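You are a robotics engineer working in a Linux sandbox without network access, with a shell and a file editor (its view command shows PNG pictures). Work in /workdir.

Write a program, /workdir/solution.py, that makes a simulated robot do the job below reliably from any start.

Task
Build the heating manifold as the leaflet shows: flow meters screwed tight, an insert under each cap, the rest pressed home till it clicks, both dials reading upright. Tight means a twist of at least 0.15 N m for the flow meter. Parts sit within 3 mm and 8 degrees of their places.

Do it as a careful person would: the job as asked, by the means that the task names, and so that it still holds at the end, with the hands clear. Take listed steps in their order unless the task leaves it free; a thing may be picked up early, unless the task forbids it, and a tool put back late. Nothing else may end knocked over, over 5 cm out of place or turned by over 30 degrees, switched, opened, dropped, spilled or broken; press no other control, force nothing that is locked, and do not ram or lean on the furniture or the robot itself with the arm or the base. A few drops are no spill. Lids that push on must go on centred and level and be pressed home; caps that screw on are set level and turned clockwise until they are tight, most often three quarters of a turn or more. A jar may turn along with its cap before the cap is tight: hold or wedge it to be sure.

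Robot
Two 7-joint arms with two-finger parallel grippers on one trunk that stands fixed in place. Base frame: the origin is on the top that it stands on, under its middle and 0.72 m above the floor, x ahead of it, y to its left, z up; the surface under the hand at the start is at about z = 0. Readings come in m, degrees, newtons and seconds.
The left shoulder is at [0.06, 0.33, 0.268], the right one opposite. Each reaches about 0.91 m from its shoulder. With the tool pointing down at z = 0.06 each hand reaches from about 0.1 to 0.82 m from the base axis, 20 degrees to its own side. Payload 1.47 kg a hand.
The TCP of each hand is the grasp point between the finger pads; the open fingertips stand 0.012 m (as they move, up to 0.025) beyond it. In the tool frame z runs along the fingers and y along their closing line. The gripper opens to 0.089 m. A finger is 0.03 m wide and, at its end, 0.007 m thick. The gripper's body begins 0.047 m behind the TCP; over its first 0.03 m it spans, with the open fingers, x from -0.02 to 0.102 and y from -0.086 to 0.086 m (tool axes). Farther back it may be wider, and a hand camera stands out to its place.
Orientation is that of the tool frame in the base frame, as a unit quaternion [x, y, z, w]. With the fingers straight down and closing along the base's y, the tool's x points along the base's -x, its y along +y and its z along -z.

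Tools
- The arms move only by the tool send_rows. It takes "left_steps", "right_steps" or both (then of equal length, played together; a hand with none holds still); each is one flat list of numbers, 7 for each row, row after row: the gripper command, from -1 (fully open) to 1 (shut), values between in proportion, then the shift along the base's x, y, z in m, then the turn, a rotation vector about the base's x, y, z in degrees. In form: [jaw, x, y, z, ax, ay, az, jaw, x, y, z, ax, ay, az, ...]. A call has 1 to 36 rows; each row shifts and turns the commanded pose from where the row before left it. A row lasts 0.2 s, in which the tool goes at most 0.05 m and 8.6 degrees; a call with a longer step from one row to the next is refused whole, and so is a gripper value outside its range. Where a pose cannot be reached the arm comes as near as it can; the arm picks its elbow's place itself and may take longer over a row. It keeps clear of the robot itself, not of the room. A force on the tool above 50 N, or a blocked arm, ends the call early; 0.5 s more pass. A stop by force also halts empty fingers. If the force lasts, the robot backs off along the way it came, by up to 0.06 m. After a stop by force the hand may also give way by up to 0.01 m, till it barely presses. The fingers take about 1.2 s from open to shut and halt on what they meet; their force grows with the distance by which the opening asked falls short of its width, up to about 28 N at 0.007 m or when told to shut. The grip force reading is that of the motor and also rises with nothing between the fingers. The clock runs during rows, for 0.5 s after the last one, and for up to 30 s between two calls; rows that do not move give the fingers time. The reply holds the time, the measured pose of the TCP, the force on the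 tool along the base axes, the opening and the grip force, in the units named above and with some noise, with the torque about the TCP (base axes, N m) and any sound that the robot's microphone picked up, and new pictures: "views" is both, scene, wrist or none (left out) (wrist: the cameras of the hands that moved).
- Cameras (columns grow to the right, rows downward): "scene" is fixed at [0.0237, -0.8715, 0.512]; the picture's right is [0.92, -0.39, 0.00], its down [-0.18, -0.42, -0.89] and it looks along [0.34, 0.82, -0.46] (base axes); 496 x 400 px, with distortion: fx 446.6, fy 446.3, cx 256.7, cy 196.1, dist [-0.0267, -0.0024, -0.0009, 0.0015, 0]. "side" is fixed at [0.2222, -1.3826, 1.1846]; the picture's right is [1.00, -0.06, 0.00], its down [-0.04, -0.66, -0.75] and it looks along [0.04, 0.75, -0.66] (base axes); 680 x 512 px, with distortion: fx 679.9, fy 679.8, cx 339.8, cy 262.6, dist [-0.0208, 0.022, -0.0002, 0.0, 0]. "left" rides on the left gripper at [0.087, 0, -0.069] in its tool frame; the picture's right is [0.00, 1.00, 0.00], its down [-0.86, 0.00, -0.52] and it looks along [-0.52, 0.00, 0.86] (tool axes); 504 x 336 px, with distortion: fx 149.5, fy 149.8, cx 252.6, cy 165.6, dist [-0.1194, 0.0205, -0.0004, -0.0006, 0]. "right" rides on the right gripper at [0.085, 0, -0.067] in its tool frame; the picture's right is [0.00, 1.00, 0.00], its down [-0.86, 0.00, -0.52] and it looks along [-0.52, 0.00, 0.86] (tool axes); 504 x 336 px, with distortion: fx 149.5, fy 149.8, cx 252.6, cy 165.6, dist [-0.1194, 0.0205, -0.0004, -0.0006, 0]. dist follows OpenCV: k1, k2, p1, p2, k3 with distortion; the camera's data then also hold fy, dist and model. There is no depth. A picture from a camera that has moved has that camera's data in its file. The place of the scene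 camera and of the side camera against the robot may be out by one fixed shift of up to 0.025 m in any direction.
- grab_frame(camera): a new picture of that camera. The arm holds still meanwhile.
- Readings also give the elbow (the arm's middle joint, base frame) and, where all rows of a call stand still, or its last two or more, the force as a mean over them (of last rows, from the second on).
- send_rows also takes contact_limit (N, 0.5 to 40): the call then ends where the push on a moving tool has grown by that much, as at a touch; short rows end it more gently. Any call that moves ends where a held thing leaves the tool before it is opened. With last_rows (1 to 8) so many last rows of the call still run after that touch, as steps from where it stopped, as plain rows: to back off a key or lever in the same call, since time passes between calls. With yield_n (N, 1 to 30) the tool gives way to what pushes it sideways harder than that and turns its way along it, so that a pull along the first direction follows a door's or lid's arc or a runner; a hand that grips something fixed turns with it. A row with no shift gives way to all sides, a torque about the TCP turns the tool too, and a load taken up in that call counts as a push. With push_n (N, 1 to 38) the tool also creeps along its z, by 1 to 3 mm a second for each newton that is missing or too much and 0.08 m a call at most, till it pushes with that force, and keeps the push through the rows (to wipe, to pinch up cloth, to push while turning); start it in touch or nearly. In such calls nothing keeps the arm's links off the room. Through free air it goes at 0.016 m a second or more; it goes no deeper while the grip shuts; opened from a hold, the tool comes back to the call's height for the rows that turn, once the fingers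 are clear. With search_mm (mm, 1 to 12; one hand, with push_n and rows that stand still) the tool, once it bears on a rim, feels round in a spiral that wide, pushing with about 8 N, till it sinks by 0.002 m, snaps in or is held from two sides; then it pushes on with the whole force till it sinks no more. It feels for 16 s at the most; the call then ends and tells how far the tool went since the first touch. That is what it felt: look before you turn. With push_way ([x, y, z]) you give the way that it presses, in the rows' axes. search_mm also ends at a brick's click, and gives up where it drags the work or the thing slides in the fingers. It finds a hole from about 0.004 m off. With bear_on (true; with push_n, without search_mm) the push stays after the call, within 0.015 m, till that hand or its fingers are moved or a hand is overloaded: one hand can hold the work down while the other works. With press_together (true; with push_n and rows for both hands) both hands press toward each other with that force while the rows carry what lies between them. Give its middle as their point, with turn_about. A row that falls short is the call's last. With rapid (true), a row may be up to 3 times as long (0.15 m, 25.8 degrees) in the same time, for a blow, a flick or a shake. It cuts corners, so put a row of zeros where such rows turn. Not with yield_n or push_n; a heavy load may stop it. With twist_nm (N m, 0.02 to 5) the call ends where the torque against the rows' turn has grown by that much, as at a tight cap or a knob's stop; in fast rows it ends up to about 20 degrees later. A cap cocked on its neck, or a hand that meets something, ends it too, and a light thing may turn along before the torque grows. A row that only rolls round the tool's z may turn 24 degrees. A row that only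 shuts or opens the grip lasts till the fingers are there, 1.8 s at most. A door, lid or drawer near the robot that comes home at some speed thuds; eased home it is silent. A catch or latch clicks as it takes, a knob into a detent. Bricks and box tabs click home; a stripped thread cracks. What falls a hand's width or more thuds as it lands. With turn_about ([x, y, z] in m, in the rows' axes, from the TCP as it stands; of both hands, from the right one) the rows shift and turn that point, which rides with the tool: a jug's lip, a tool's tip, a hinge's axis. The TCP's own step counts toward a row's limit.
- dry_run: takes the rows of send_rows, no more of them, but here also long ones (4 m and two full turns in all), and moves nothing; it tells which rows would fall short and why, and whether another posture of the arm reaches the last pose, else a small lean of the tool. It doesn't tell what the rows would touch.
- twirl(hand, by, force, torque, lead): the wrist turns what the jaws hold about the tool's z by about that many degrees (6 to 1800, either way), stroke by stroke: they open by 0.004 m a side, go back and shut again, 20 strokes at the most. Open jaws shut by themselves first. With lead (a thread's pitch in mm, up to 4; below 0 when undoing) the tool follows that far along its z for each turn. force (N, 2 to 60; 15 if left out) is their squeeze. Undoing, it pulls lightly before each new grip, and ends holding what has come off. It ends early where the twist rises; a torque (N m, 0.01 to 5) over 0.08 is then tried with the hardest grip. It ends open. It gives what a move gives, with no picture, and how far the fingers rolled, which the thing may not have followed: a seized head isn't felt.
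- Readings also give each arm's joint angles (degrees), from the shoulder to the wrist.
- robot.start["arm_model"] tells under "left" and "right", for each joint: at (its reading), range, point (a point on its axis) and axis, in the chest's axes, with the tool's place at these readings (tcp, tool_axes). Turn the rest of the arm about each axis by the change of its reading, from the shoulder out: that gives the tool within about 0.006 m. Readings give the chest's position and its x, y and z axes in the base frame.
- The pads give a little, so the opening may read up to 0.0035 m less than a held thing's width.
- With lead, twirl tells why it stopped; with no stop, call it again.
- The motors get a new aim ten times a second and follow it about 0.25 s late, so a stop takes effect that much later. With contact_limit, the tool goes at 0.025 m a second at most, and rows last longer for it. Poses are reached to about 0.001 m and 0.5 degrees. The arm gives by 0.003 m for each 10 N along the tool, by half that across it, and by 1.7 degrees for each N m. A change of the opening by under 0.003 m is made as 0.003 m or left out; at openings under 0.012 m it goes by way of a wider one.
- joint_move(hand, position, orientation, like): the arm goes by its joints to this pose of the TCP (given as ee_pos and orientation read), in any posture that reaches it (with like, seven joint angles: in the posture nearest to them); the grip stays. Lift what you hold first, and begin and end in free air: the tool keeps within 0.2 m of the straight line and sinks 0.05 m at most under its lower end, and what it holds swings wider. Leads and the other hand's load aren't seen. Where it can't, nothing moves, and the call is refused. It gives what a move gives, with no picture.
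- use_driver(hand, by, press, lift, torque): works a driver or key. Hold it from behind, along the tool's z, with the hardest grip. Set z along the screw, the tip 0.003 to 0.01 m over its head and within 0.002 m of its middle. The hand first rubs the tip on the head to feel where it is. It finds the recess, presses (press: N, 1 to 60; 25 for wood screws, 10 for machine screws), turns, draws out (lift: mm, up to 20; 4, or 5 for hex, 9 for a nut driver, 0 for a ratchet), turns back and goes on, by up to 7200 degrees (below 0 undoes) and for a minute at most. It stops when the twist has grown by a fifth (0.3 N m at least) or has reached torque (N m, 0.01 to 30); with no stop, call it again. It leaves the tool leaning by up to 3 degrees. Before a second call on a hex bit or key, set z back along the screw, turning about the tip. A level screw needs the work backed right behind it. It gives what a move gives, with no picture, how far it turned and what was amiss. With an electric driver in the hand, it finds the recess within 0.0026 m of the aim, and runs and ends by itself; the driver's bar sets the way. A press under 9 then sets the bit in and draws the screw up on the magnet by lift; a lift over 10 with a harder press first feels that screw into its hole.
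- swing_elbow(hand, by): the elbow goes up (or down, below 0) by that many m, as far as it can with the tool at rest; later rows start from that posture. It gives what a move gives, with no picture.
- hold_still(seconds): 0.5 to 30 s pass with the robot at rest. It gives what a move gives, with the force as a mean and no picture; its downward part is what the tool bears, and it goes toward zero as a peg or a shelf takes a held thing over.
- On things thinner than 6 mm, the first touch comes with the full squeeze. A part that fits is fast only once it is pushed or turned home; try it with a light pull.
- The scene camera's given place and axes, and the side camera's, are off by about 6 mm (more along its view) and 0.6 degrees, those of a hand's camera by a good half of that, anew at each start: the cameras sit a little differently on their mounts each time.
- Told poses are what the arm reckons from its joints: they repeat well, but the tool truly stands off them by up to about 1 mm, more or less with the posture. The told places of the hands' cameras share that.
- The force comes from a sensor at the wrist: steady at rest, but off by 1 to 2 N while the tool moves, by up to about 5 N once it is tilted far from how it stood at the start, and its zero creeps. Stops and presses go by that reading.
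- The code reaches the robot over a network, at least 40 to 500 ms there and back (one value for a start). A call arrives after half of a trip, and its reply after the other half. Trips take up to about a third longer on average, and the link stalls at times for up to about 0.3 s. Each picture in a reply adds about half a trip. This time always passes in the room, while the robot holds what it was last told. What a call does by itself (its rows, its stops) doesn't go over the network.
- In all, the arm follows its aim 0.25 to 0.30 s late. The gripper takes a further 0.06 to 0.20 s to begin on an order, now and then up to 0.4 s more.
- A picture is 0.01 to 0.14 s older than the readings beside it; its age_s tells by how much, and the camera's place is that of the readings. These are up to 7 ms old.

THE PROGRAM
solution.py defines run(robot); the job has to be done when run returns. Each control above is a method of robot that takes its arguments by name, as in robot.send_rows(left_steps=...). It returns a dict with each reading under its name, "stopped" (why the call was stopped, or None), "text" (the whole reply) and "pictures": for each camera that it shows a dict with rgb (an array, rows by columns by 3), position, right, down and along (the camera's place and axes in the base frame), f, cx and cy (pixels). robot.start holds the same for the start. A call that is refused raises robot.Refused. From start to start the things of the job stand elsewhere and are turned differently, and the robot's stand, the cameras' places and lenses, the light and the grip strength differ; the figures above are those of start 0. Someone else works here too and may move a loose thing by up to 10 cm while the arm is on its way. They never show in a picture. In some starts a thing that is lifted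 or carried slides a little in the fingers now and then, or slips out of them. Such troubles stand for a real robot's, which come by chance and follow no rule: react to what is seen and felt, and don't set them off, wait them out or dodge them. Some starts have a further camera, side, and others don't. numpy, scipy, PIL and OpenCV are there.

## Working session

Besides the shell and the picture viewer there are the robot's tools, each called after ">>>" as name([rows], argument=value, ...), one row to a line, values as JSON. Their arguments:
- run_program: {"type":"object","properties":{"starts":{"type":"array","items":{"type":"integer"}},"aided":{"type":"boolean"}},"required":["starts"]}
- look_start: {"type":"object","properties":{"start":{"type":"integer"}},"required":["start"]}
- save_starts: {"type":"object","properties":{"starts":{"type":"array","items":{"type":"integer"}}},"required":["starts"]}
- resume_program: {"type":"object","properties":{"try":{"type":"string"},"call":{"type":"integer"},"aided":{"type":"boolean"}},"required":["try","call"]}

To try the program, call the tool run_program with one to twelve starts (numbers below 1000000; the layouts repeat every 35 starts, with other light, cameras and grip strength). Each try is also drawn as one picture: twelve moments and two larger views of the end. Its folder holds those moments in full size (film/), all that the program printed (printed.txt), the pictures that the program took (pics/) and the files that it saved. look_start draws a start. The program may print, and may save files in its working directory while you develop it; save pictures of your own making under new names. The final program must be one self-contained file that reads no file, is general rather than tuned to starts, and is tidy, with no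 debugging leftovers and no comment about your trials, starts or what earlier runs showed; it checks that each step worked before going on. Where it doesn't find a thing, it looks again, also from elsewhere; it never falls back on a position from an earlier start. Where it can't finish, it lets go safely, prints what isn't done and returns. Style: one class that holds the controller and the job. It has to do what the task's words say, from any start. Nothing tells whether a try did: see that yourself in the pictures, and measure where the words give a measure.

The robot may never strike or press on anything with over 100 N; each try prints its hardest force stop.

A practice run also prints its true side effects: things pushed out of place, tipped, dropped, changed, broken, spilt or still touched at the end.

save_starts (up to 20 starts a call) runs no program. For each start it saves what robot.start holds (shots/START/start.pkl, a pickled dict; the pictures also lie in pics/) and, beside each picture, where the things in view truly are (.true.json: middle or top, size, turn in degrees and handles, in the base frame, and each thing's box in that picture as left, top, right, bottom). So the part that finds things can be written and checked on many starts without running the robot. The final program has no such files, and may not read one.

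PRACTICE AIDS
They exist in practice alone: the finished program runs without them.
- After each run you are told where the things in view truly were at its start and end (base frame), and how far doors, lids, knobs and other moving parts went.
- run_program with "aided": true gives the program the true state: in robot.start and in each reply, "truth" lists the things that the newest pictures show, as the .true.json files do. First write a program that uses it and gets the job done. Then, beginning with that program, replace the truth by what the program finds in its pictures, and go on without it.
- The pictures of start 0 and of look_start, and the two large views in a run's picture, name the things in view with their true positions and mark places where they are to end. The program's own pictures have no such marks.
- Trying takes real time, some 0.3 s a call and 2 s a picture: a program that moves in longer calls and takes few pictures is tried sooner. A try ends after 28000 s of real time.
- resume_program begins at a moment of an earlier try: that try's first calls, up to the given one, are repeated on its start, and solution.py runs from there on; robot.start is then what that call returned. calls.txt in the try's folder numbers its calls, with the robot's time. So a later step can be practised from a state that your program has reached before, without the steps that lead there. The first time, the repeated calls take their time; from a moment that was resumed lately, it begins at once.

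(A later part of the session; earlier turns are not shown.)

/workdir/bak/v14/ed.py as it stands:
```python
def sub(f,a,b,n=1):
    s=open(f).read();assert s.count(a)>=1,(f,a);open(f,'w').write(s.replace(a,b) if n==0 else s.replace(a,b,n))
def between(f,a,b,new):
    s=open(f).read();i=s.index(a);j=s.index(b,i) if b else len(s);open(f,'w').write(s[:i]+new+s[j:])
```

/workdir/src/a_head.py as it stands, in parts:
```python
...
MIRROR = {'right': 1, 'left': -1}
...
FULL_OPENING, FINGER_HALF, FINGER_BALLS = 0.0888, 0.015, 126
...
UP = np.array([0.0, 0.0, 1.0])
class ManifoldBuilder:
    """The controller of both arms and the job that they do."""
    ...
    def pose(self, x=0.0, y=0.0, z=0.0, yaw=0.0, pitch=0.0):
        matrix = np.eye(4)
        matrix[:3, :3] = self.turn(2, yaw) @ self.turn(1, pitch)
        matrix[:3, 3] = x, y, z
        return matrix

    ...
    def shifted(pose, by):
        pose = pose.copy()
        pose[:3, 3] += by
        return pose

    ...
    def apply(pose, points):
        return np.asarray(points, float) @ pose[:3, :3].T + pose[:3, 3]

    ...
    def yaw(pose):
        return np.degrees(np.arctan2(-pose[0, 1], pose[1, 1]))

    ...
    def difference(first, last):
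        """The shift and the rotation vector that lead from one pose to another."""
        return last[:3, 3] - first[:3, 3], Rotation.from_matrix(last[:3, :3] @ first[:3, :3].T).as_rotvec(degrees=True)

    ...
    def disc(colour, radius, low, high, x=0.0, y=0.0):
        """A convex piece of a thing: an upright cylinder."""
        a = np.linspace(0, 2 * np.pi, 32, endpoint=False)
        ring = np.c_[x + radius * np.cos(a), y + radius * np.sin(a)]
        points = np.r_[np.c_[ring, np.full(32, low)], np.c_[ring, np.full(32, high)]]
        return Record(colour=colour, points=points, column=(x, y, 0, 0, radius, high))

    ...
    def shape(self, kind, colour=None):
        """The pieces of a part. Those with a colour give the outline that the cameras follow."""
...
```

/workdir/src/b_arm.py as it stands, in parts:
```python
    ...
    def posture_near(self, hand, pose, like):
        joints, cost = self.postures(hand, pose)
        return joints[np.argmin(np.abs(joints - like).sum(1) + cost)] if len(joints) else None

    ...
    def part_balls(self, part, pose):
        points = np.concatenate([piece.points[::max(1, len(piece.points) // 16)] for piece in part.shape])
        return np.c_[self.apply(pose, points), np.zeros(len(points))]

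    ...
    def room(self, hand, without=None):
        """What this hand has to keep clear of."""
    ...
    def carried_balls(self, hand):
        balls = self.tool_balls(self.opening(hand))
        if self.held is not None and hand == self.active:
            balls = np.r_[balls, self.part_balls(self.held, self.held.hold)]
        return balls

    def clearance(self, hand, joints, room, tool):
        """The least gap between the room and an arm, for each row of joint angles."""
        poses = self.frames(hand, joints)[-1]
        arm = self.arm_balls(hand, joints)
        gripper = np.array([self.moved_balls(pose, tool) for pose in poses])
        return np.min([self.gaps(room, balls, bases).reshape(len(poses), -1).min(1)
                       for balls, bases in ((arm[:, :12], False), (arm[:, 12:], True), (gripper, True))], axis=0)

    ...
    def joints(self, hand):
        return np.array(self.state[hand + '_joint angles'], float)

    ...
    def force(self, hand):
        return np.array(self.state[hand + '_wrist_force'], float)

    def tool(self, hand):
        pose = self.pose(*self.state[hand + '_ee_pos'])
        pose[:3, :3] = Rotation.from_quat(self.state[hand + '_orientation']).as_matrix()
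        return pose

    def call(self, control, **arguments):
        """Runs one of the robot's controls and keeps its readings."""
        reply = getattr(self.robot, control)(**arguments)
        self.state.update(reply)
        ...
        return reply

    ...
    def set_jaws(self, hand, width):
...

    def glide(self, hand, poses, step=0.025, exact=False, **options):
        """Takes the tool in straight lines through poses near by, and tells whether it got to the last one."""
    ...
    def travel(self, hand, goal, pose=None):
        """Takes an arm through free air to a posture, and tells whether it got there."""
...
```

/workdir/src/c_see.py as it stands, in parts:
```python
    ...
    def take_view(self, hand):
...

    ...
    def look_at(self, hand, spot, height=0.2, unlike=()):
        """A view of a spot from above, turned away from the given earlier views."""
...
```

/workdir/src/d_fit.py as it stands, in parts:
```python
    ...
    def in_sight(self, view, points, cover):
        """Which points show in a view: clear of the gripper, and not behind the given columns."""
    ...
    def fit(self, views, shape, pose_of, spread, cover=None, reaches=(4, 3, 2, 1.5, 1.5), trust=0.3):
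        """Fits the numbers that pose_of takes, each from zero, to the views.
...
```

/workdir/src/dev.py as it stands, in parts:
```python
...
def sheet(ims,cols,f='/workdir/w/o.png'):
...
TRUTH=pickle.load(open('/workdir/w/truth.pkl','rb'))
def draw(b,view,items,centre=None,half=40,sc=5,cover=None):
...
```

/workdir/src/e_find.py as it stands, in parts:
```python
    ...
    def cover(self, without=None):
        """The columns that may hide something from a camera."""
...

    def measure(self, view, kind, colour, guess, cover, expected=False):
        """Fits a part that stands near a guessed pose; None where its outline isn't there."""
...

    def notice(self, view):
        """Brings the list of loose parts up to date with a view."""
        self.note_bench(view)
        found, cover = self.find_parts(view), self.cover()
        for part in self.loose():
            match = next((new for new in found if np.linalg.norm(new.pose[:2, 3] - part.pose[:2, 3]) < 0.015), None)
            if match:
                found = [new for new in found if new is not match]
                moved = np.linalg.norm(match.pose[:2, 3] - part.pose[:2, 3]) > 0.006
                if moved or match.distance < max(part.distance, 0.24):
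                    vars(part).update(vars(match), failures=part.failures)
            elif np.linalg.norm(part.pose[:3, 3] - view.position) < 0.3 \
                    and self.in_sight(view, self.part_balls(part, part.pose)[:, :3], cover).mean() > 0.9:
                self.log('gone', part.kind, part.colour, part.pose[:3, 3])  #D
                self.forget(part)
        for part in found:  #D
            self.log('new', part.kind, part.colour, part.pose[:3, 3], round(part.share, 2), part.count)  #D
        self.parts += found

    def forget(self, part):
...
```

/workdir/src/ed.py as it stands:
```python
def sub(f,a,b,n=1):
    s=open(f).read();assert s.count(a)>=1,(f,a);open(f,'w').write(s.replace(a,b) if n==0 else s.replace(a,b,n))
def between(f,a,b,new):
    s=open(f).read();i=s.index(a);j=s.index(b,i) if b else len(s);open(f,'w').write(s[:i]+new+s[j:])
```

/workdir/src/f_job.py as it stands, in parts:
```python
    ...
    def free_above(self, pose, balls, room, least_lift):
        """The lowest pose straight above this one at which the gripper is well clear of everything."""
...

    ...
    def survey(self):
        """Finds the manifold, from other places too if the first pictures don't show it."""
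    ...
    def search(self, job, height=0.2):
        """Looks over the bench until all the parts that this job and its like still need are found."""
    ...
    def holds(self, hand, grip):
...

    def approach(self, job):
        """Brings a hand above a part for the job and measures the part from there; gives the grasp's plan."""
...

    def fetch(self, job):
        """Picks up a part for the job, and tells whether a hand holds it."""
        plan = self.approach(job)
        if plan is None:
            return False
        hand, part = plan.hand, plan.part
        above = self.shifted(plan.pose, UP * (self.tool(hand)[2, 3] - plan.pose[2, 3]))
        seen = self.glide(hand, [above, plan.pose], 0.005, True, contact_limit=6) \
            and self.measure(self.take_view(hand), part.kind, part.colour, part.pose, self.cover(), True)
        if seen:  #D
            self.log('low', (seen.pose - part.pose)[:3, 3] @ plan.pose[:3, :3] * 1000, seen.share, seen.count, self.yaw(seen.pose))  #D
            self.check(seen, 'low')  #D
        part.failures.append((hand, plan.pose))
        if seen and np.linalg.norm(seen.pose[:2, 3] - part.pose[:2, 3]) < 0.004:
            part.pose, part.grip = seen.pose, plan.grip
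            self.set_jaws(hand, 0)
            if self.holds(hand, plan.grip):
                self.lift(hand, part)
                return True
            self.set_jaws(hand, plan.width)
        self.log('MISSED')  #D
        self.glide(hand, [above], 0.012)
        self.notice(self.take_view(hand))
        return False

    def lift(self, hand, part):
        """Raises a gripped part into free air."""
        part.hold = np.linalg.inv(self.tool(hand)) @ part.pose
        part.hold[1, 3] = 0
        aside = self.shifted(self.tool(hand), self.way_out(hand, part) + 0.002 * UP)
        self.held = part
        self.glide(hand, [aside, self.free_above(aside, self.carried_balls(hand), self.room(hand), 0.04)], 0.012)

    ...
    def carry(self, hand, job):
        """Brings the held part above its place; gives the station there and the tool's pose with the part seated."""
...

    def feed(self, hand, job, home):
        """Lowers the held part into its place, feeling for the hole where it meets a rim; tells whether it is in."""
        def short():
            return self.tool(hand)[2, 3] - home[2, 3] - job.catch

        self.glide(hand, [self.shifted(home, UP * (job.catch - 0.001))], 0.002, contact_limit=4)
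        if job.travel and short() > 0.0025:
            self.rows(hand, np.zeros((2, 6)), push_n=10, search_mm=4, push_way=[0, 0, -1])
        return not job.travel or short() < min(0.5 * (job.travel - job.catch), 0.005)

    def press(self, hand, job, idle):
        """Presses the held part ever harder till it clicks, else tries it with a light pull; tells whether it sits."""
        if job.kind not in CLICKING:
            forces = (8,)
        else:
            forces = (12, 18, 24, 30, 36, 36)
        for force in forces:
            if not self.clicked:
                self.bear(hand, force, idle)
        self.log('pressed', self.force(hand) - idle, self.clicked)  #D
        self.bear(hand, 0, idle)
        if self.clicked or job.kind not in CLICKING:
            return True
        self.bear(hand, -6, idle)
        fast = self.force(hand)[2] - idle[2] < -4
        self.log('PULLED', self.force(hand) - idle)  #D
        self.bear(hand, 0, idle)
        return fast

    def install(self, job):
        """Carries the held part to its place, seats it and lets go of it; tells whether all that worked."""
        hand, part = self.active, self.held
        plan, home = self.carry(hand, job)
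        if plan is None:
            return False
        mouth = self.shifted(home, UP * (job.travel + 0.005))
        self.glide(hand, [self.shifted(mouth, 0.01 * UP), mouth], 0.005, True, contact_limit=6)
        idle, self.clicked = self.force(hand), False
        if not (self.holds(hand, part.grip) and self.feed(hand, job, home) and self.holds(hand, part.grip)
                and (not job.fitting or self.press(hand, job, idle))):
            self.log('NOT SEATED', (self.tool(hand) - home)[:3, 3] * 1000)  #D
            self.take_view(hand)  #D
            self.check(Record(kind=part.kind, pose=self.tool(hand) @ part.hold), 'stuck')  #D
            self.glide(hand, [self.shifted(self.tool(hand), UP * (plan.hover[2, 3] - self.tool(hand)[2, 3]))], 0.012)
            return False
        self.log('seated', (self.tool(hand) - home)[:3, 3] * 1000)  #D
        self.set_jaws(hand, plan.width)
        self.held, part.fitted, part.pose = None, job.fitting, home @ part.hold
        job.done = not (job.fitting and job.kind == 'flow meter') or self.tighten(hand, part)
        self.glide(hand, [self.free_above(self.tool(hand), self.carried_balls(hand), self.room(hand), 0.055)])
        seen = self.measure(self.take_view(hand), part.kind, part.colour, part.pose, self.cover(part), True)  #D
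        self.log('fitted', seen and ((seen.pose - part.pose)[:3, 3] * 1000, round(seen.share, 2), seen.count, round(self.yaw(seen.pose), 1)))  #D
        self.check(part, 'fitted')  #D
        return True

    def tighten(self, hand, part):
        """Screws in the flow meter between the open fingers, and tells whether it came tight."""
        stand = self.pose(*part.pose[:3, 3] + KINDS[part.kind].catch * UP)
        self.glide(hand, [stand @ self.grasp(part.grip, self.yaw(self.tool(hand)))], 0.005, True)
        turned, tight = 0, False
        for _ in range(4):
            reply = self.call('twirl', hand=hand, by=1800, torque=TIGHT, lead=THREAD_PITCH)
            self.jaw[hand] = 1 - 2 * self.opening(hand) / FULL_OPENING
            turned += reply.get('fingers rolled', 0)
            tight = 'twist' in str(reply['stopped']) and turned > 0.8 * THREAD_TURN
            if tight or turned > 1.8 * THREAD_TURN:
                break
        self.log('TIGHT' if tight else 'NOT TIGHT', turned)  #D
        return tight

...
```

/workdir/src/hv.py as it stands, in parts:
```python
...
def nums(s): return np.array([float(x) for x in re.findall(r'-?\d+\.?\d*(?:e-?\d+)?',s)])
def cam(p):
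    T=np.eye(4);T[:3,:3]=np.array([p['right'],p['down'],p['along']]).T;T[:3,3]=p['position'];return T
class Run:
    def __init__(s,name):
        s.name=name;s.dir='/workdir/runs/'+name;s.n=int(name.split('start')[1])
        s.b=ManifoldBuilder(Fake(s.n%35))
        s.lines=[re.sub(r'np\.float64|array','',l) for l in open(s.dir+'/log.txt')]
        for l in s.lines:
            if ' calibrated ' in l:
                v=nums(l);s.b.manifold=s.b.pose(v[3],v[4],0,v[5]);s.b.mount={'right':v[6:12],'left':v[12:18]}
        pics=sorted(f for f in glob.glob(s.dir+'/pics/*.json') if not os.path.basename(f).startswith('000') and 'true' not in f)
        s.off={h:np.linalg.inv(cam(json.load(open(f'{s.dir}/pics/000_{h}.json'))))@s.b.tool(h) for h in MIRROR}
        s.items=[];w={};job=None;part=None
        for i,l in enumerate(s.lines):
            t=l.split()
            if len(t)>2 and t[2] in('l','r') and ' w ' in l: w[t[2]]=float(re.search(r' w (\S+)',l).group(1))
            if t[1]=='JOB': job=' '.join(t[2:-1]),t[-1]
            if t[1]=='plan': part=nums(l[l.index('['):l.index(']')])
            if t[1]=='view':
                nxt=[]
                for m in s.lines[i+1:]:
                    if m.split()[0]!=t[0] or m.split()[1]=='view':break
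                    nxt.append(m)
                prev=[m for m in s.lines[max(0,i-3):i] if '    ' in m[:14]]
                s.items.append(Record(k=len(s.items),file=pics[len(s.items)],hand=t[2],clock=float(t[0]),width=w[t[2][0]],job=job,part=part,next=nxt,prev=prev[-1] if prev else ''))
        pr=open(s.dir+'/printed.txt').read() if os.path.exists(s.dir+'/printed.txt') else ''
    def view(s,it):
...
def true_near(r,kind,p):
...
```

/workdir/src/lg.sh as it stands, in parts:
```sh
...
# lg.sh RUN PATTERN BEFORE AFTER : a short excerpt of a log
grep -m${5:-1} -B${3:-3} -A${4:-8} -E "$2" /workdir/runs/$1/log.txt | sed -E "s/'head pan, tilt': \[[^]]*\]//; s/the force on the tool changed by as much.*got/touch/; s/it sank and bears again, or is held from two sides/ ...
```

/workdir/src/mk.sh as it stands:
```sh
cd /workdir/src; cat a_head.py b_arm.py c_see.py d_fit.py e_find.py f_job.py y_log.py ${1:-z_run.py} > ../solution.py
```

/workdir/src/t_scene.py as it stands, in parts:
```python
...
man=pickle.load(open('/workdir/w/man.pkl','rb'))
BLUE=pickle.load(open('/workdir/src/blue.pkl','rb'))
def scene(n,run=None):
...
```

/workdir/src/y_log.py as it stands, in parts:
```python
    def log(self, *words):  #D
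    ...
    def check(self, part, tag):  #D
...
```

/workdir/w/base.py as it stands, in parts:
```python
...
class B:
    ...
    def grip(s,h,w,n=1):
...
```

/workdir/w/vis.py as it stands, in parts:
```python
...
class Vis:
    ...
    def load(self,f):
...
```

View /workdir/runs/016_start57/film.png

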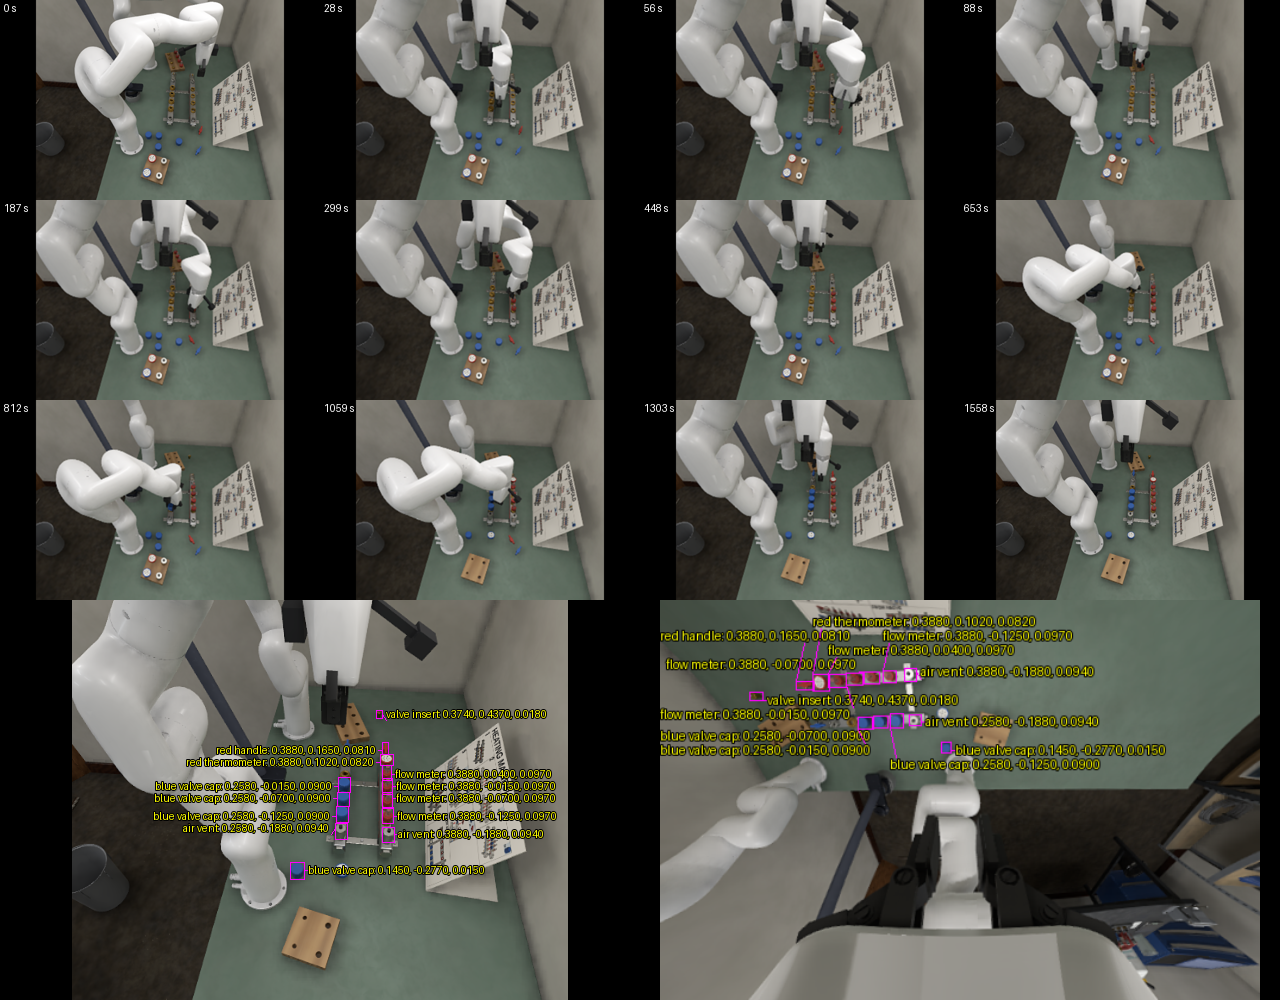

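```bash
cd /workdir/src; cat > t_near.py <<'EOF'
# crops of the views that show a spot best: RUN x y after_clock ...
from hv import *
ims=[];a=sys.argv[1:]
for name,x,y,t in zip(a[::4],a[1::4],a[2::4],a[3::4]):
    r=Run(name);p=np.array([float(x),float(y),0.012]);L=[]
    for it in r.items:
        if it.clock<float(t):continue
        pos=np.array(json.load(open(it.file))['position']);L.append((np.linalg.norm(pos-p),it))
    n=0;last=-1
    for d,it in sorted(L,key=lambda z:z[0]):
        v=r.view(it)
        if d-last<0.01 or not r.b.in_sight(v,p[None],None)[0]:continue
        im=draw(r.b,v,[],p,40,3);cv2.putText(im,f'{it.k} {d:.2f}',(3,14),0,.5,(255,255,0));ims.append(im);n+=1;last=d
        if n==4:break
    ims+=[np.zeros((240,240,3),np.uint8)]*(4-n)
sheet(ims,4)
EOF
sed -i "s/if ' calibrated ' in l:/if ' calibrated ' in l:/" hv.py; grep -h "truth.*blue therm\|thermometer blue" ../runs/016_start57/log.txt | tail -3 | cut -c1-120; python3 t_near.py 016_start37 0.295 -0.507 818 016_start57 0.29 -0.26 1032 016_start67 0.448 0.885 830 016_start57 0.374 0.437 735
```

```text
35.6 new thermometer blue [ 0.1694 -0.4803  0.006 ] 0.9 72
1011.5 JOB thermometer blue
1385.0 JOB thermometer blue
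```

View /workdir/w/o.png

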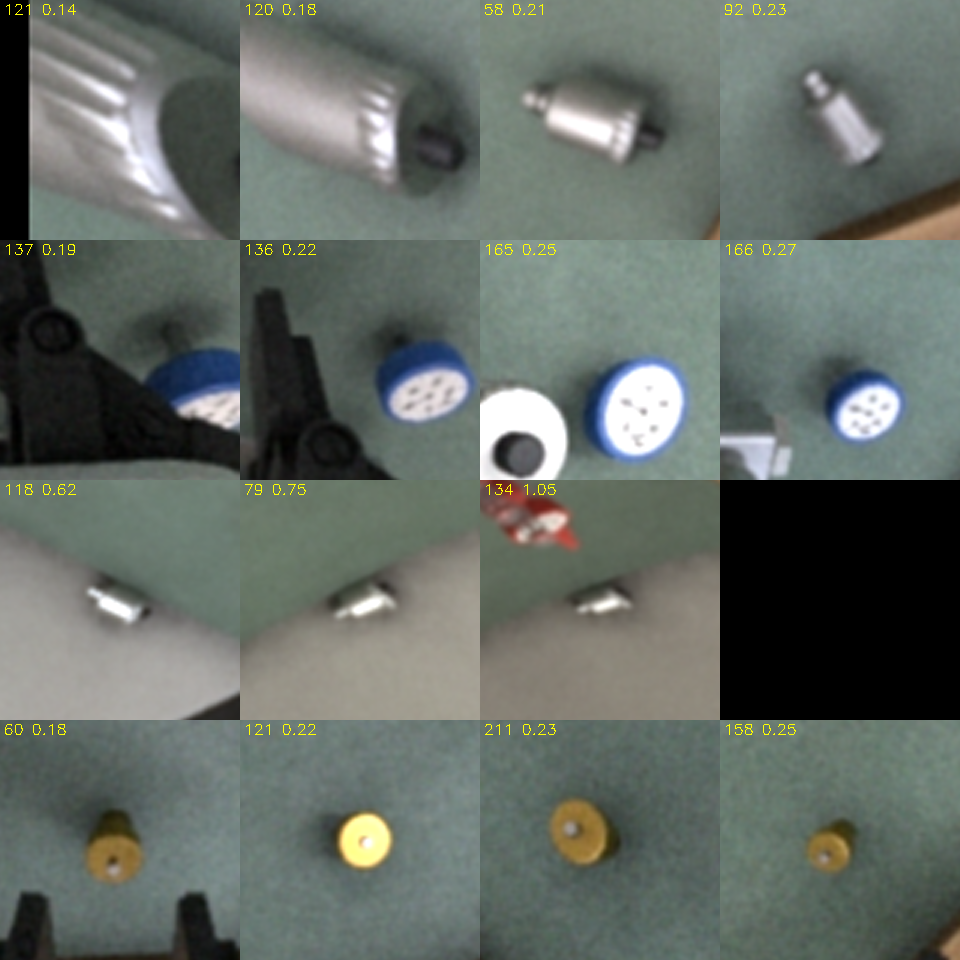

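```bash
cd /workdir/runs; for s in 40 41 42 57 63 67; do grep -B9 MISSED 016_start$s/log.txt | grep -E "plan|low|truth hover|send_rows" | tail -4 | sed -E "s/'head pan, tilt': \[[^]]*\]//; s/the force on the tool changed by as much.*got/touch/; s/ +/ /g; s/\] \[[-0-9 ]*\] F/] F/" | cut -c1-120; echo; done; awk '$1>=35 && $1<=48' 016_start60/log.txt | grep -E "plan|ASIDE|truth|gone|new" | cut -c1-140
```

```text
738.3 send_rows l [0.2597 0.0308 0.1661] F [-0.1, -0.3, 0.3] w 0.0471 {}
741.5 truth hover blue valve cap err [-1.9 -1.4 0. ] yaw -90.0 -57.0 tilt 0
746.6 send_rows l [ 0.1442 -0.214 0.0379] F [-0.5, -0.6, 0.8] w 0.0471 {}
747.5 send_rows l [ 0.1441 -0.2128 0.0366] F [-0.6, -0.7, 0.7] w 0.0471 {}

816.5 send_rows r [ 0.2178 -0.2669 0.0328] F [0.0, 0.0, 0.4] w 0.0467 
834.3 truth hover blue valve cap err [1.2 1.4 0. ] yaw -90.0 -87.0 tilt 0
840.5 send_rows l [ 0.2167 -0.2668 0.0321] F [0.2, 0.1, 0.4] w 0.0467 
842.2 send_rows l [ 0.2165 -0.2668 0.0321] F [0.4, 0.0, 0.5] w 0.0467 

725.9 plan left cap [ 0.2448 -0.2574 0. ] (0.035, 105, 0, 0) 26 [72.3 36.7 -0. 89.3 0.9 54. -3. ]
728.5 send_rows l [0.263 0.0378 0.1678] F [-0.2, -0.5, -0.1] w 0.0468 
731.8 truth hover blue valve cap err [ 0.6 -1.7 0. ] yaw -90.0 -94.0 tilt 0
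736.2 send_rows l [ 0.2442 -0.2597 0.0332] F [-0.1, -0.1, 0.2] w 0.0468 

35.6 plan left handle [ 0.4375 -0.2179 0. ] (0.054, -18, 0, 0) 52 [ 55.6 47.4 -0. 70.9 -0.3 61.7 -142.5]
42.5 send_rows l [0.3252 0.1949 0.2003] F [-0.3, -0.2, -0.3] w 0.0661 
45.8 truth hover red handle err [-3.8 -1.3 0. ] yaw -107.9 -109.0 tilt 0
49.7 send_rows l [ 0.432 -0.2201 0.0341] F [-0.1, 0.0, 0.0] w 0.0661 

43.3 plan left handle [ 0.4407 -0.0644 0. ] (0.054, -18, 0, 0) 47 [ 45.9 24.6 -0. 108.7 1. 46.7 -153. ]
51.0 send_rows l [0.3391 0.3495 0.1993] F [0.3, -0.1, 0.2] w 0.066 {}
54.1 truth hover red handle err [-2.3 1.6 0. ] yaw -108.7 -109.0 tilt 0
58.8 send_rows l [ 0.4388 -0.0656 0.0338] F [0.2, -0.2, 0.3] w 0.066 {}

52.2 send_rows l [ 0.3572 -0.0034 0.0909] F [0.1, 0.0, 0.4] w 0.0664 
55.8 truth hover red handle err [-0.2 -0.3 0. ] yaw -73.3 -73.0 tilt 0
59.9 send_rows l [0.3482 0.0212 0.0331] F [-0.2, 0.4, 0.0] w 0.0664 
60.8 send_rows l [0.3496 0.0215 0.0346] F [-0.1, -0.1, 0.0] w 0.0664 

36.0 new thermometer red [ 0.3201 -0.179   0.006 ] 1.0 70
36.0 new thermometer blue [ 0.2843 -0.2421  0.006 ] 0.88 74
36.0 new cap blue [ 0.2781 -0.0511  0.    ] 1.0 38
36.0 new handle blue [ 0.3553 -0.0991  0.    ] 1.0 37
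36.0 new air vent None [ 0.3375 -0.2714  0.014 ] 1.0 32
36.0 new cap blue [0.1789 0.0473 0.    ] 0.88 41
36.0 new air vent None [ 0.3733 -0.209   0.014 ] 1.0 31
36.0 new cap blue [ 0.4181 -0.013   0.    ] 0.97 32
36.0 new handle red [0.4605 0.0856 0.    ] 1.0 26
36.0 new valve insert None [0.1434 0.4911 0.006 ] 0.74 19
36.0 new flow meter red [0.2047 0.4852 0.012 ] 1.0 28
36.0 new cap blue [ 0.1372 -0.0474  0.    ] 0.97 35
36.0 new flow meter red [0.2072 0.5394 0.012 ] 1.0 18
36.0 new flow meter red [0.21   0.5945 0.012 ] 1.0 17
36.0 new flow meter red [0.2125 0.6492 0.012 ] 1.0 16
36.0 ASIDE red inf 78.17
36.0 plan left handle [0.4591 0.0862 0.    ] (0.007, 85, 0, -0.027) 78 [ 34.3  13.3  -0.  125.   -0.7  41.7 -60. ]
47.1 truth hover red handle err [-2.1 -0.6  0. ] yaw -96.1 -96.0 tilt 0
47.1 ASIDE red inf None
47.1 ASIDE red inf None
47.1 plan left flow meter [0.2125 0.6492 0.012 ] (0.027, -135, 0, 0) 33 [-64.5 -10.9  -0.  150.3   0.1  40.6 -19.5]
```

```bash
cd /workdir/src; cat > t_err.py <<'EOF'
# errors of the hover and low measurements in the tool's frame, less the run's mean offset of that hand
from hv import *
import collections
D=collections.defaultdict(list)
for f in sorted(glob.glob('/workdir/runs/'+sys.argv[1]+'/log.txt')):
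    rows=[]
    for l in open(f):
        t=l.split()
        if t[1]=='plan':
            hand=t[2];st=nums(l[l.index('('):l.index(')')]);yaw,lean=st[-3],st[-2]
        if t[1]=='truth' and t[2] in('hover','low'):
            e=nums(l[l.index('['):l.index(']')])[:2];kind=l[l.index(t[2])+len(t[2])+1:l.index(' err')].split()[-1]
            if np.abs(e).max()<8: rows.append((hand,kind,t[2],yaw,lean,e))
    for hand in MIRROR:
        E=[r[5] for r in rows if r[0]==hand and r[1]!='insert']
        if len(E)<4: continue
        m=np.median(E,0)
        for r in rows:
            if r[0]==hand:
                a=np.radians(r[3]);x=-np.array([np.cos(a),np.sin(a)]);y=np.array([-np.sin(a),np.cos(a)])
                D[r[1],r[2],int(r[4]) if r[1]=='insert' else 0].append([(r[5]-m)@x,(r[5]-m)@y])
for k in sorted(D):
    v=np.array(D[k]);print(k,len(v),'mean',v.mean(0).round(2),'sd',v.std(0).round(2),'range x',v[:,0].min().round(1),v[:,0].max().round(1))
EOF
python3 t_err.py '01[46]_*'
```

```text
('cap', 'hover', 0) 95 mean [ 0.35 -0.01] sd [0.8  0.69] range x -2.1 3.1
('cap', 'low', 0) 89 mean [-0.07  0.09] sd [0.81 0.74] range x -2.5 3.0
('handle', 'hover', 0) 32 mean [ 0.29 -0.12] sd [0.98 0.72] range x -1.1 3.8
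('handle', 'low', 0) 22 mean [ 0.02 -0.01] sd [0.82 0.63] range x -1.1 2.1
('insert', 'hover', -15) 43 mean [ 0.11 -0.25] sd [1.11 0.84] range x -2.1 2.6
('insert', 'hover', 0) 43 mean [ 0.07 -0.33] sd [0.67 0.87] range x -1.7 2.0
('insert', 'hover', 15) 4 mean [ 2.02 -0.36] sd [0.49 1.41] range x 1.7 2.8
('insert', 'low', -15) 43 mean [1.01 0.03] sd [1.57 0.81] range x -2.5 4.3
('insert', 'low', 0) 43 mean [ 0.73 -0.1 ] sd [0.77 0.91] range x -1.6 2.5
('insert', 'low', 15) 4 mean [ 2.12 -0.03] sd [0.68 1.69] range x 1.0 2.8
('meter', 'hover', 0) 100 mean [0.22 0.04] sd [0.91 0.86] range x -2.5 3.8
('meter', 'low', 0) 97 mean [0.31 0.19] sd [0.91 0.86] range x -1.5 3.2
('thermometer', 'hover', 0) 23 mean [-0.45 -0.18] sd [0.72 0.43] range x -1.6 2.3
('thermometer', 'low', 0) 23 mean [-0.45 -0.08] sd [0.82 0.41] range x -1.9 1.8
('vent', 'hover', 0) 47 mean [ 0.54 -0.1 ] sd [0.58 0.58] range x -0.6 1.9
('vent', 'low', 0) 42 mean [-0.17  0.2 ] sd [0.85 0.59] range x -2.1 1.6
```

```bash
cd /workdir/src; cat > t_ins.py <<'EOF'
from hv import *
L=[]
for f in sorted(glob.glob('/workdir/runs/016_*')):
    r=Run(os.path.basename(f))
    for it in r.items:
        for l in it.next:
            if ('truth hover valve insert' in l or 'truth low valve insert' in l):
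                e=nums(l[l.index('['):l.index(']')])
                if 2.9<np.hypot(*e[:2])<8: L.append((r,it,e,l.split()[2]))
ims=[]
for r,it,e,tag in L[:10]:
    v=r.view(it);P=true_near(r,'valve insert',it.part);Q=r.b.shifted(P,(*e[:2]/1000,0))
    im=draw(r.b,v,[(r.b.shape('valve insert'),Q)],r.b.apply(P,(0,0,0.025)),26,4.5);cv2.putText(im,f'{r.n} {tag} {e[:2]}',(3,14),0,.45,(255,255,0));ims.append(im)
print(len(L));sheet(ims,5)
EOF
python3 t_ins.py; grep -c " gone " ../runs/01[46]_*/log.txt | tr '\n' ' ' | sed 's/..\/runs\///g; s/\/log.txt//g'
```

```text
6
014_start10:1 014_start13:1 014_start14:0 014_start15:1 014_start22:2 014_start25:0 014_start27:0 014_start28:1 014_start3:1 014_start32:0 014_start7:2 014_start8:1 016_start36:1 016_start37:1 016_start39:1 016_start40:0 016_start41:4 016_start42:2 016_start48:3 016_start49:0 016_start57:4 016_start60:0 016_start63:1 016_start67:1 
```

View /workdir/w/o.png

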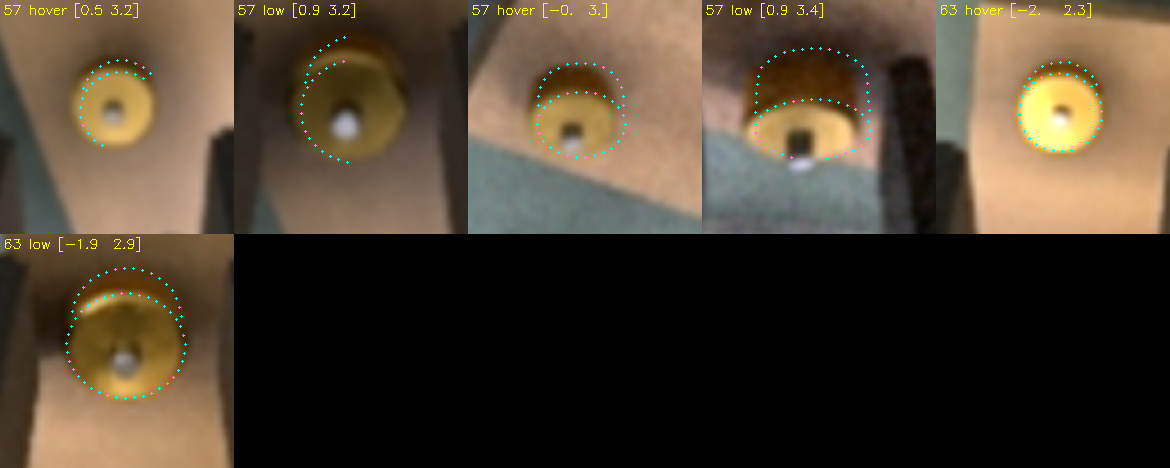

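```bash
cd /workdir/src; cat > t_gone.py <<'EOF'
from hv import *
BLUE=pickle.load(open('/workdir/src/blue.pkl','rb'))
for f in sorted(glob.glob('/workdir/runs/'+sys.argv[1]+'/log.txt')):
    n=int(f.split('start')[1].split('/')[0]);out=[]
    P=np.array([t['centre'][:2] for t in TRUTH[n%35]]+[BLUE[n%35][:2]]+[np.array(t['centre'][:2])+0.072*np.array([np.cos(np.radians(t['yaw'])),np.sin(np.radians(t['yaw']))]) for t in TRUTH[n%35] if 'thermo' in t['name']])
    for l in open(f):
        t=l.split()
        if t[1] in('gone','new'):
            p=nums(l[l.index('['):l.index(']')])[:2];d=np.linalg.norm(P-p,axis=1).min()
            if t[1]=='gone' and d<0.01: out.append(f'{t[0]}:gone-{t[2]}')
            if t[1]=='new' and d>0.012: out.append(f'{t[0]}:FP-{t[2]}{p.round(2)}')
    print(n,' '.join(out)[:200])
EOF
python3 t_gone.py '016_*'
```

```text
36 922.0:FP-air[ 0.31 -0.5 ]
37 1297.7:FP-handle[0.45 0.09]
39 27.8:FP-air[ 0.18 -0.12]
40 
41 649.7:FP-air[ 0.29 -0.44] 714.4:FP-air[ 0.3  -0.43] 834.3:FP-air[ 0.32 -0.41] 923.6:FP-air[ 0.32 -0.53]
42 738.7:gone-cap 754.7:FP-cap[ 0.18 -0.23] 942.3:FP-air[ 0.29 -0.46]
48 33.7:gone-cap 820.2:FP-air[ 0.24 -0.03] 820.2:FP-air[ 0.25 -0.09]
49 
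57 553.2:gone-valve 1253.3:FP-handle[0.16 0.23] 1253.3:FP-cap[ 0.14 -0.01]
60 
63 43.3:FP-air[ 0.36 -0.34] 1092.6:FP-handle[0.49 0.04]
67 868.7:FP-air[ 0.32 -0.24]
```

```bash
cd /workdir/src; cat > t_low.py <<'EOF'
from hv import *
ims=[]
for a in sys.argv[1:]:
    name,t=a.split('@');r=Run(name);it=min(r.items,key=lambda i:abs(i.clock-float(t)));v=r.view(it);r.b.log=lambda *a:None
    kind='handle' if it.job is None or 'handle' in it.job[0] else it.job[0];col={'handle':'red','cap':'blue'}[kind]
    P=true_near(r,kind,it.part);sh=r.b.shape(kind,col)
    n,s,c=r.b.fit([v],sh,lambda n:P@r.b.pose(n[0],n[1],0,n[2]),(0.004,0.004,8.*(kind=='handle')),r.b.cover())
    print(a,n,s,c)
    im=draw(r.b,v,[(sh,P@r.b.pose(n[0],n[1],0,n[2]))],r.b.apply(P,(0,0,0.012)),60,2.2);ims.append(im)
sheet(ims,5)
EOF
python3 t_low.py 016_start57@49.7 016_start63@58.8 016_start67@60.8 016_start40@747.5 016_start41@687.8
```

```text
016_start57@49.7 [0. 0. 0.] 0.0 0
016_start63@58.8 [0. 0. 0.] 0.0 0
016_start67@60.8 [ 0.0011  0.0001 -3.466 ] 0.9333333333333333 15
016_start40@747.5 [-0.0049  0.0032  0.    ] 0.5166666666666667 60
016_start41@687.8 [0.0012 0.0014 0.    ] 1.0 5
```

View /workdir/w/o.png

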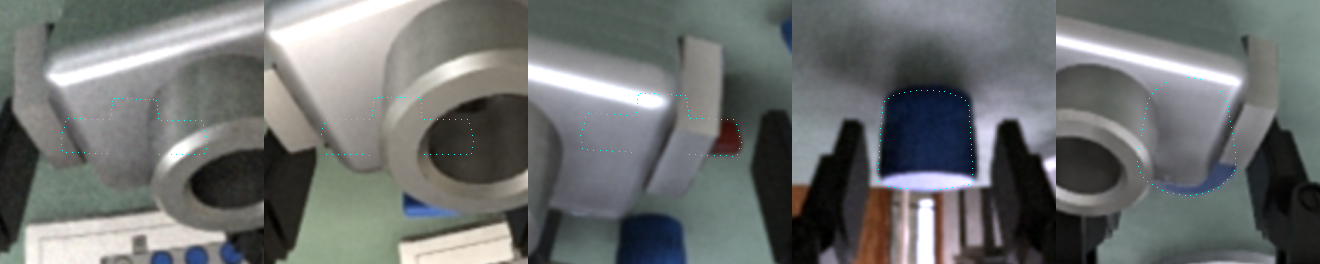

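```bash
cd /workdir/src; python3 - <<'EOF'
from ed import *
f='f_job.py'
between(f,"    def fetch","    def lift",'''    def still_there(self, hand, part):
        """Looks at a part between the open fingers: whether it is where it was, and if so, where exactly."""
        view, cover = self.take_view(hand), self.cover()
        seen = self.measure(view, part.kind, part.colour, part.pose, cover, True)
        if seen is None:
            return bool(part.failures) or self.shown(view, part, cover) < 0.6
        self.log('low', (seen.pose - part.pose)[:3, 3] @ view.tool[:3, :3] * 1000, seen.share, seen.count, self.yaw(seen.pose))  #D
        self.check(seen, 'low')  #D
        shift = self.difference(seen.pose, part.pose)[0]
        if np.linalg.norm(shift) > 0.005:
            return False
        part.pose = self.shifted(seen.pose, shift / 2)
        return True

    def fetch(self, job):
        """Picks up a part for the job, and tells whether a hand holds it."""
        plan = self.approach(job)
        if plan is None:
            return False
        hand, part = plan.hand, plan.part
        above = self.shifted(plan.pose, UP * (self.tool(hand)[2, 3] - plan.pose[2, 3]))
        ready = self.glide(hand, [above, plan.pose], 0.005, True, contact_limit=6) and self.still_there(hand, part)
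        part.failures.append((hand, plan.pose))
        if ready:
            self.set_jaws(hand, 0)
            if self.holds(hand, plan.grip):
                part.grip = plan.grip
                self.lift(hand, part)
                return True
            self.set_jaws(hand, plan.width)
        self.log('MISSED')  #D
        self.glide(hand, [above], 0.012)
        self.notice(self.take_view(hand))
        return False

''')
sub('e_find.py',"""                    and self.in_sight(view, self.part_balls(part, part.pose)[:, :3], cover).mean() > 0.9:""","""                    and self.shown(view, part, cover) > 0.9:""")
sub('e_find.py',"    def notice(",'''    def shown(self, view, part, cover):
        """The share of a part that nothing hides from a view."""
        return self.in_sight(view, self.part_balls(part, part.pose)[:, :3], cover).mean()

    def notice(''')
between(f,"    def feed","    def press",'''    def feed(self, hand, job, home):
        """Lowers the held part into its place, feeling for the hole where it meets a rim; gives how far short it stops."""
        def short():
            return self.tool(hand)[2, 3] - home[2, 3] - job.catch

        self.glide(hand, [self.shifted(home, UP * (job.catch - 0.001))], 0.002, contact_limit=4)
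        if not job.travel:
            return 0
        if short() > 0.0025:
            self.rows(hand, np.zeros((2, 6)), push_n=10, search_mm=3 + len(job.failures[:4]), push_way=[0, 0, -1])
        return short()

''')
between(f,"    def install","    def tighten",'''    def seat(self, hand, job, home):
        """Feeds the held part in and presses it home, with a new grip if it sticks half way; tells whether it sits."""
        grip, idle, self.clicked = self.held.grip, self.force(hand), False
        for last in (False, True):
            short = self.feed(hand, job, home)
            if not self.holds(hand, grip):
                break
            if short <= min(0.5 * (job.travel - job.catch), 0.005) and (not job.fitting or self.press(hand, job, idle)):
                return True
            if last or short + job.catch > job.travel - 0.006:
                break
            self.log('REGRIP', short)  #D
            self.set_jaws(hand, grip.width + 0.009)
            self.glide(hand, [self.shifted(home, UP * (job.catch + np.clip(short, 0, 0.003)))], 0.005, True)
            self.set_jaws(hand, 0)
        return False

    def install(self, job):
        """Carries the held part to its place, seats it and lets go of it; tells whether all that worked."""
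        hand, part = self.active, self.held
        plan, home = self.carry(hand, job)
        if plan is None:
            return False
        mouth = self.shifted(home, UP * (job.travel + 0.005))
        self.glide(hand, [self.shifted(mouth, 0.01 * UP), mouth], 0.005, True, contact_limit=6)
        if not (self.holds(hand, part.grip) and self.seat(hand, job, home)):
            self.log('NOT SEATED', (self.tool(hand) - home)[:3, 3] * 1000)  #D
            self.take_view(hand)  #D
            self.check(Record(kind=part.kind, pose=self.tool(hand) @ part.hold), 'stuck')  #D
            self.glide(hand, [self.shifted(self.tool(hand), UP * (plan.hover[2, 3] - self.tool(hand)[2, 3]))], 0.012)
            return False
        self.log('seated', (self.tool(hand) - home)[:3, 3] * 1000)  #D
        self.set_jaws(hand, plan.width)
        self.held, part.fitted, part.pose = None, job.fitting, home @ part.hold
        job.done = not (job.fitting and job.kind == 'flow meter') or self.tighten(hand, part)
        self.glide(hand, [self.free_above(self.tool(hand), self.carried_balls(hand), self.room(hand), 0.055)])
        seen = self.measure(self.take_view(hand), part.kind, part.colour, part.pose, self.cover(part), True)  #D
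        self.log('fitted', seen and ((seen.pose - part.pose)[:3, 3] * 1000, round(seen.share, 2), seen.count, round(self.yaw(seen.pose), 1)))  #D
        self.check(part, 'fitted')  #D
        return True

''')
EOF
cat > z_drop.py <<'EOF'

def run(robot):
    import pickle,copy
    b=ManifoldBuilder(robot);b.survey();rng=np.random.default_rng(int(abs(robot.start['pictures']['left']['rgb'].sum())%100000));data=[];known=[]
    for job in b.jobs: job.seat=b.manifold@job.seat
    def fallen(kind):
        for t in b.truth or []:
            c=np.array(t['centre'])
            if kind in t['name'] and all(np.linalg.norm(c[:2]-p.pose[:2,3])>0.008 for p in b.parts if p.kind==kind) and all(np.linalg.norm(c-k)>0.01 for k in known): return t
    for i in (17,16,15,14,13,12,11,10,9,8,7,6,5,3,2,1):
        job=b.jobs[i];b.search(job)
        if not b.fetch(job): job.done=True;continue
        job.done=True;hand,part=b.active,b.held;T=b.tool(hand)
        for _ in range(8):
            P=T.copy();P[:2,3]+=rng.uniform(0.15,0.9)*(job.seat[:2,3]-T[:2,3]);P[2,3]=rng.uniform(0.12,0.24)
            P[:3,:3]=Rotation.from_rotvec(rng.normal(0,5,3),degrees=True).as_matrix()@P[:3,:3]
            q=b.posture_near(hand,P,b.joints(hand))
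            if q is not None and b.clearance(hand,q,b.room(hand),b.carried_balls(hand))[0]>0.02 and b.travel(hand,q,P): break
        b.set_jaws(hand,part.grip.width+0.006);b.call('hold_still',seconds=6);b.held=None;b.forget(part);b.set_jaws(hand,FULL_OPENING)
        views=[];t=None;here=b.tool(hand)[:3,3]*(1,1,0)
        for dy in (0,-0.25,0.25):
            v=b.look_at('left' if here[1]+dy>0.1 else 'right',here+(0,dy,0),0.3)
            if v: t=fallen(job.kind);views.append(v)
            if t: break
        b.log('DROP',job.kind,job.colour,here,t and (t['centre'],t['tilt'],t['yaw']))
        if not t: continue
        c=np.array(t['centre']);known.append(c);hand='left' if c[1]>0.35 or (c[1]>-0.25 and b.active=='left') else 'right'
        views=views[-1:]
        for h in (0.2,0.125,0.11):
            v=b.look_at(hand,c*(1,1,0),h+max(c[2]-0.02,0),views[1:])
            if v: views.append(v)
        for v in views: v.rgb=v.rgb.astype(np.float16)
        data.append(dict(kind=job.kind,colour=job.colour,truth=t,views=views,manifold=b.manifold,mount=b.mount,leaflet=b.leaflet,left_edge=b.left_edge,blocks=list(b.blocks),bench=b.bench.copy(),
                         parts=[Record(kind=p.kind,colour=p.colour,shape=p.shape,pose=p.pose,fitted=p.fitted) for p in b.parts]))
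        b.parts.append(Record(kind='x',colour=None,shape=[b.disc(None,0.03,0,0.022)],pose=b.pose(*c),fitted=True,failures=[]))
        pickle.dump(data,open('drops.pkl','wb'))
EOF
sh mk.sh z_drop.py
```

```text
(no output)
```

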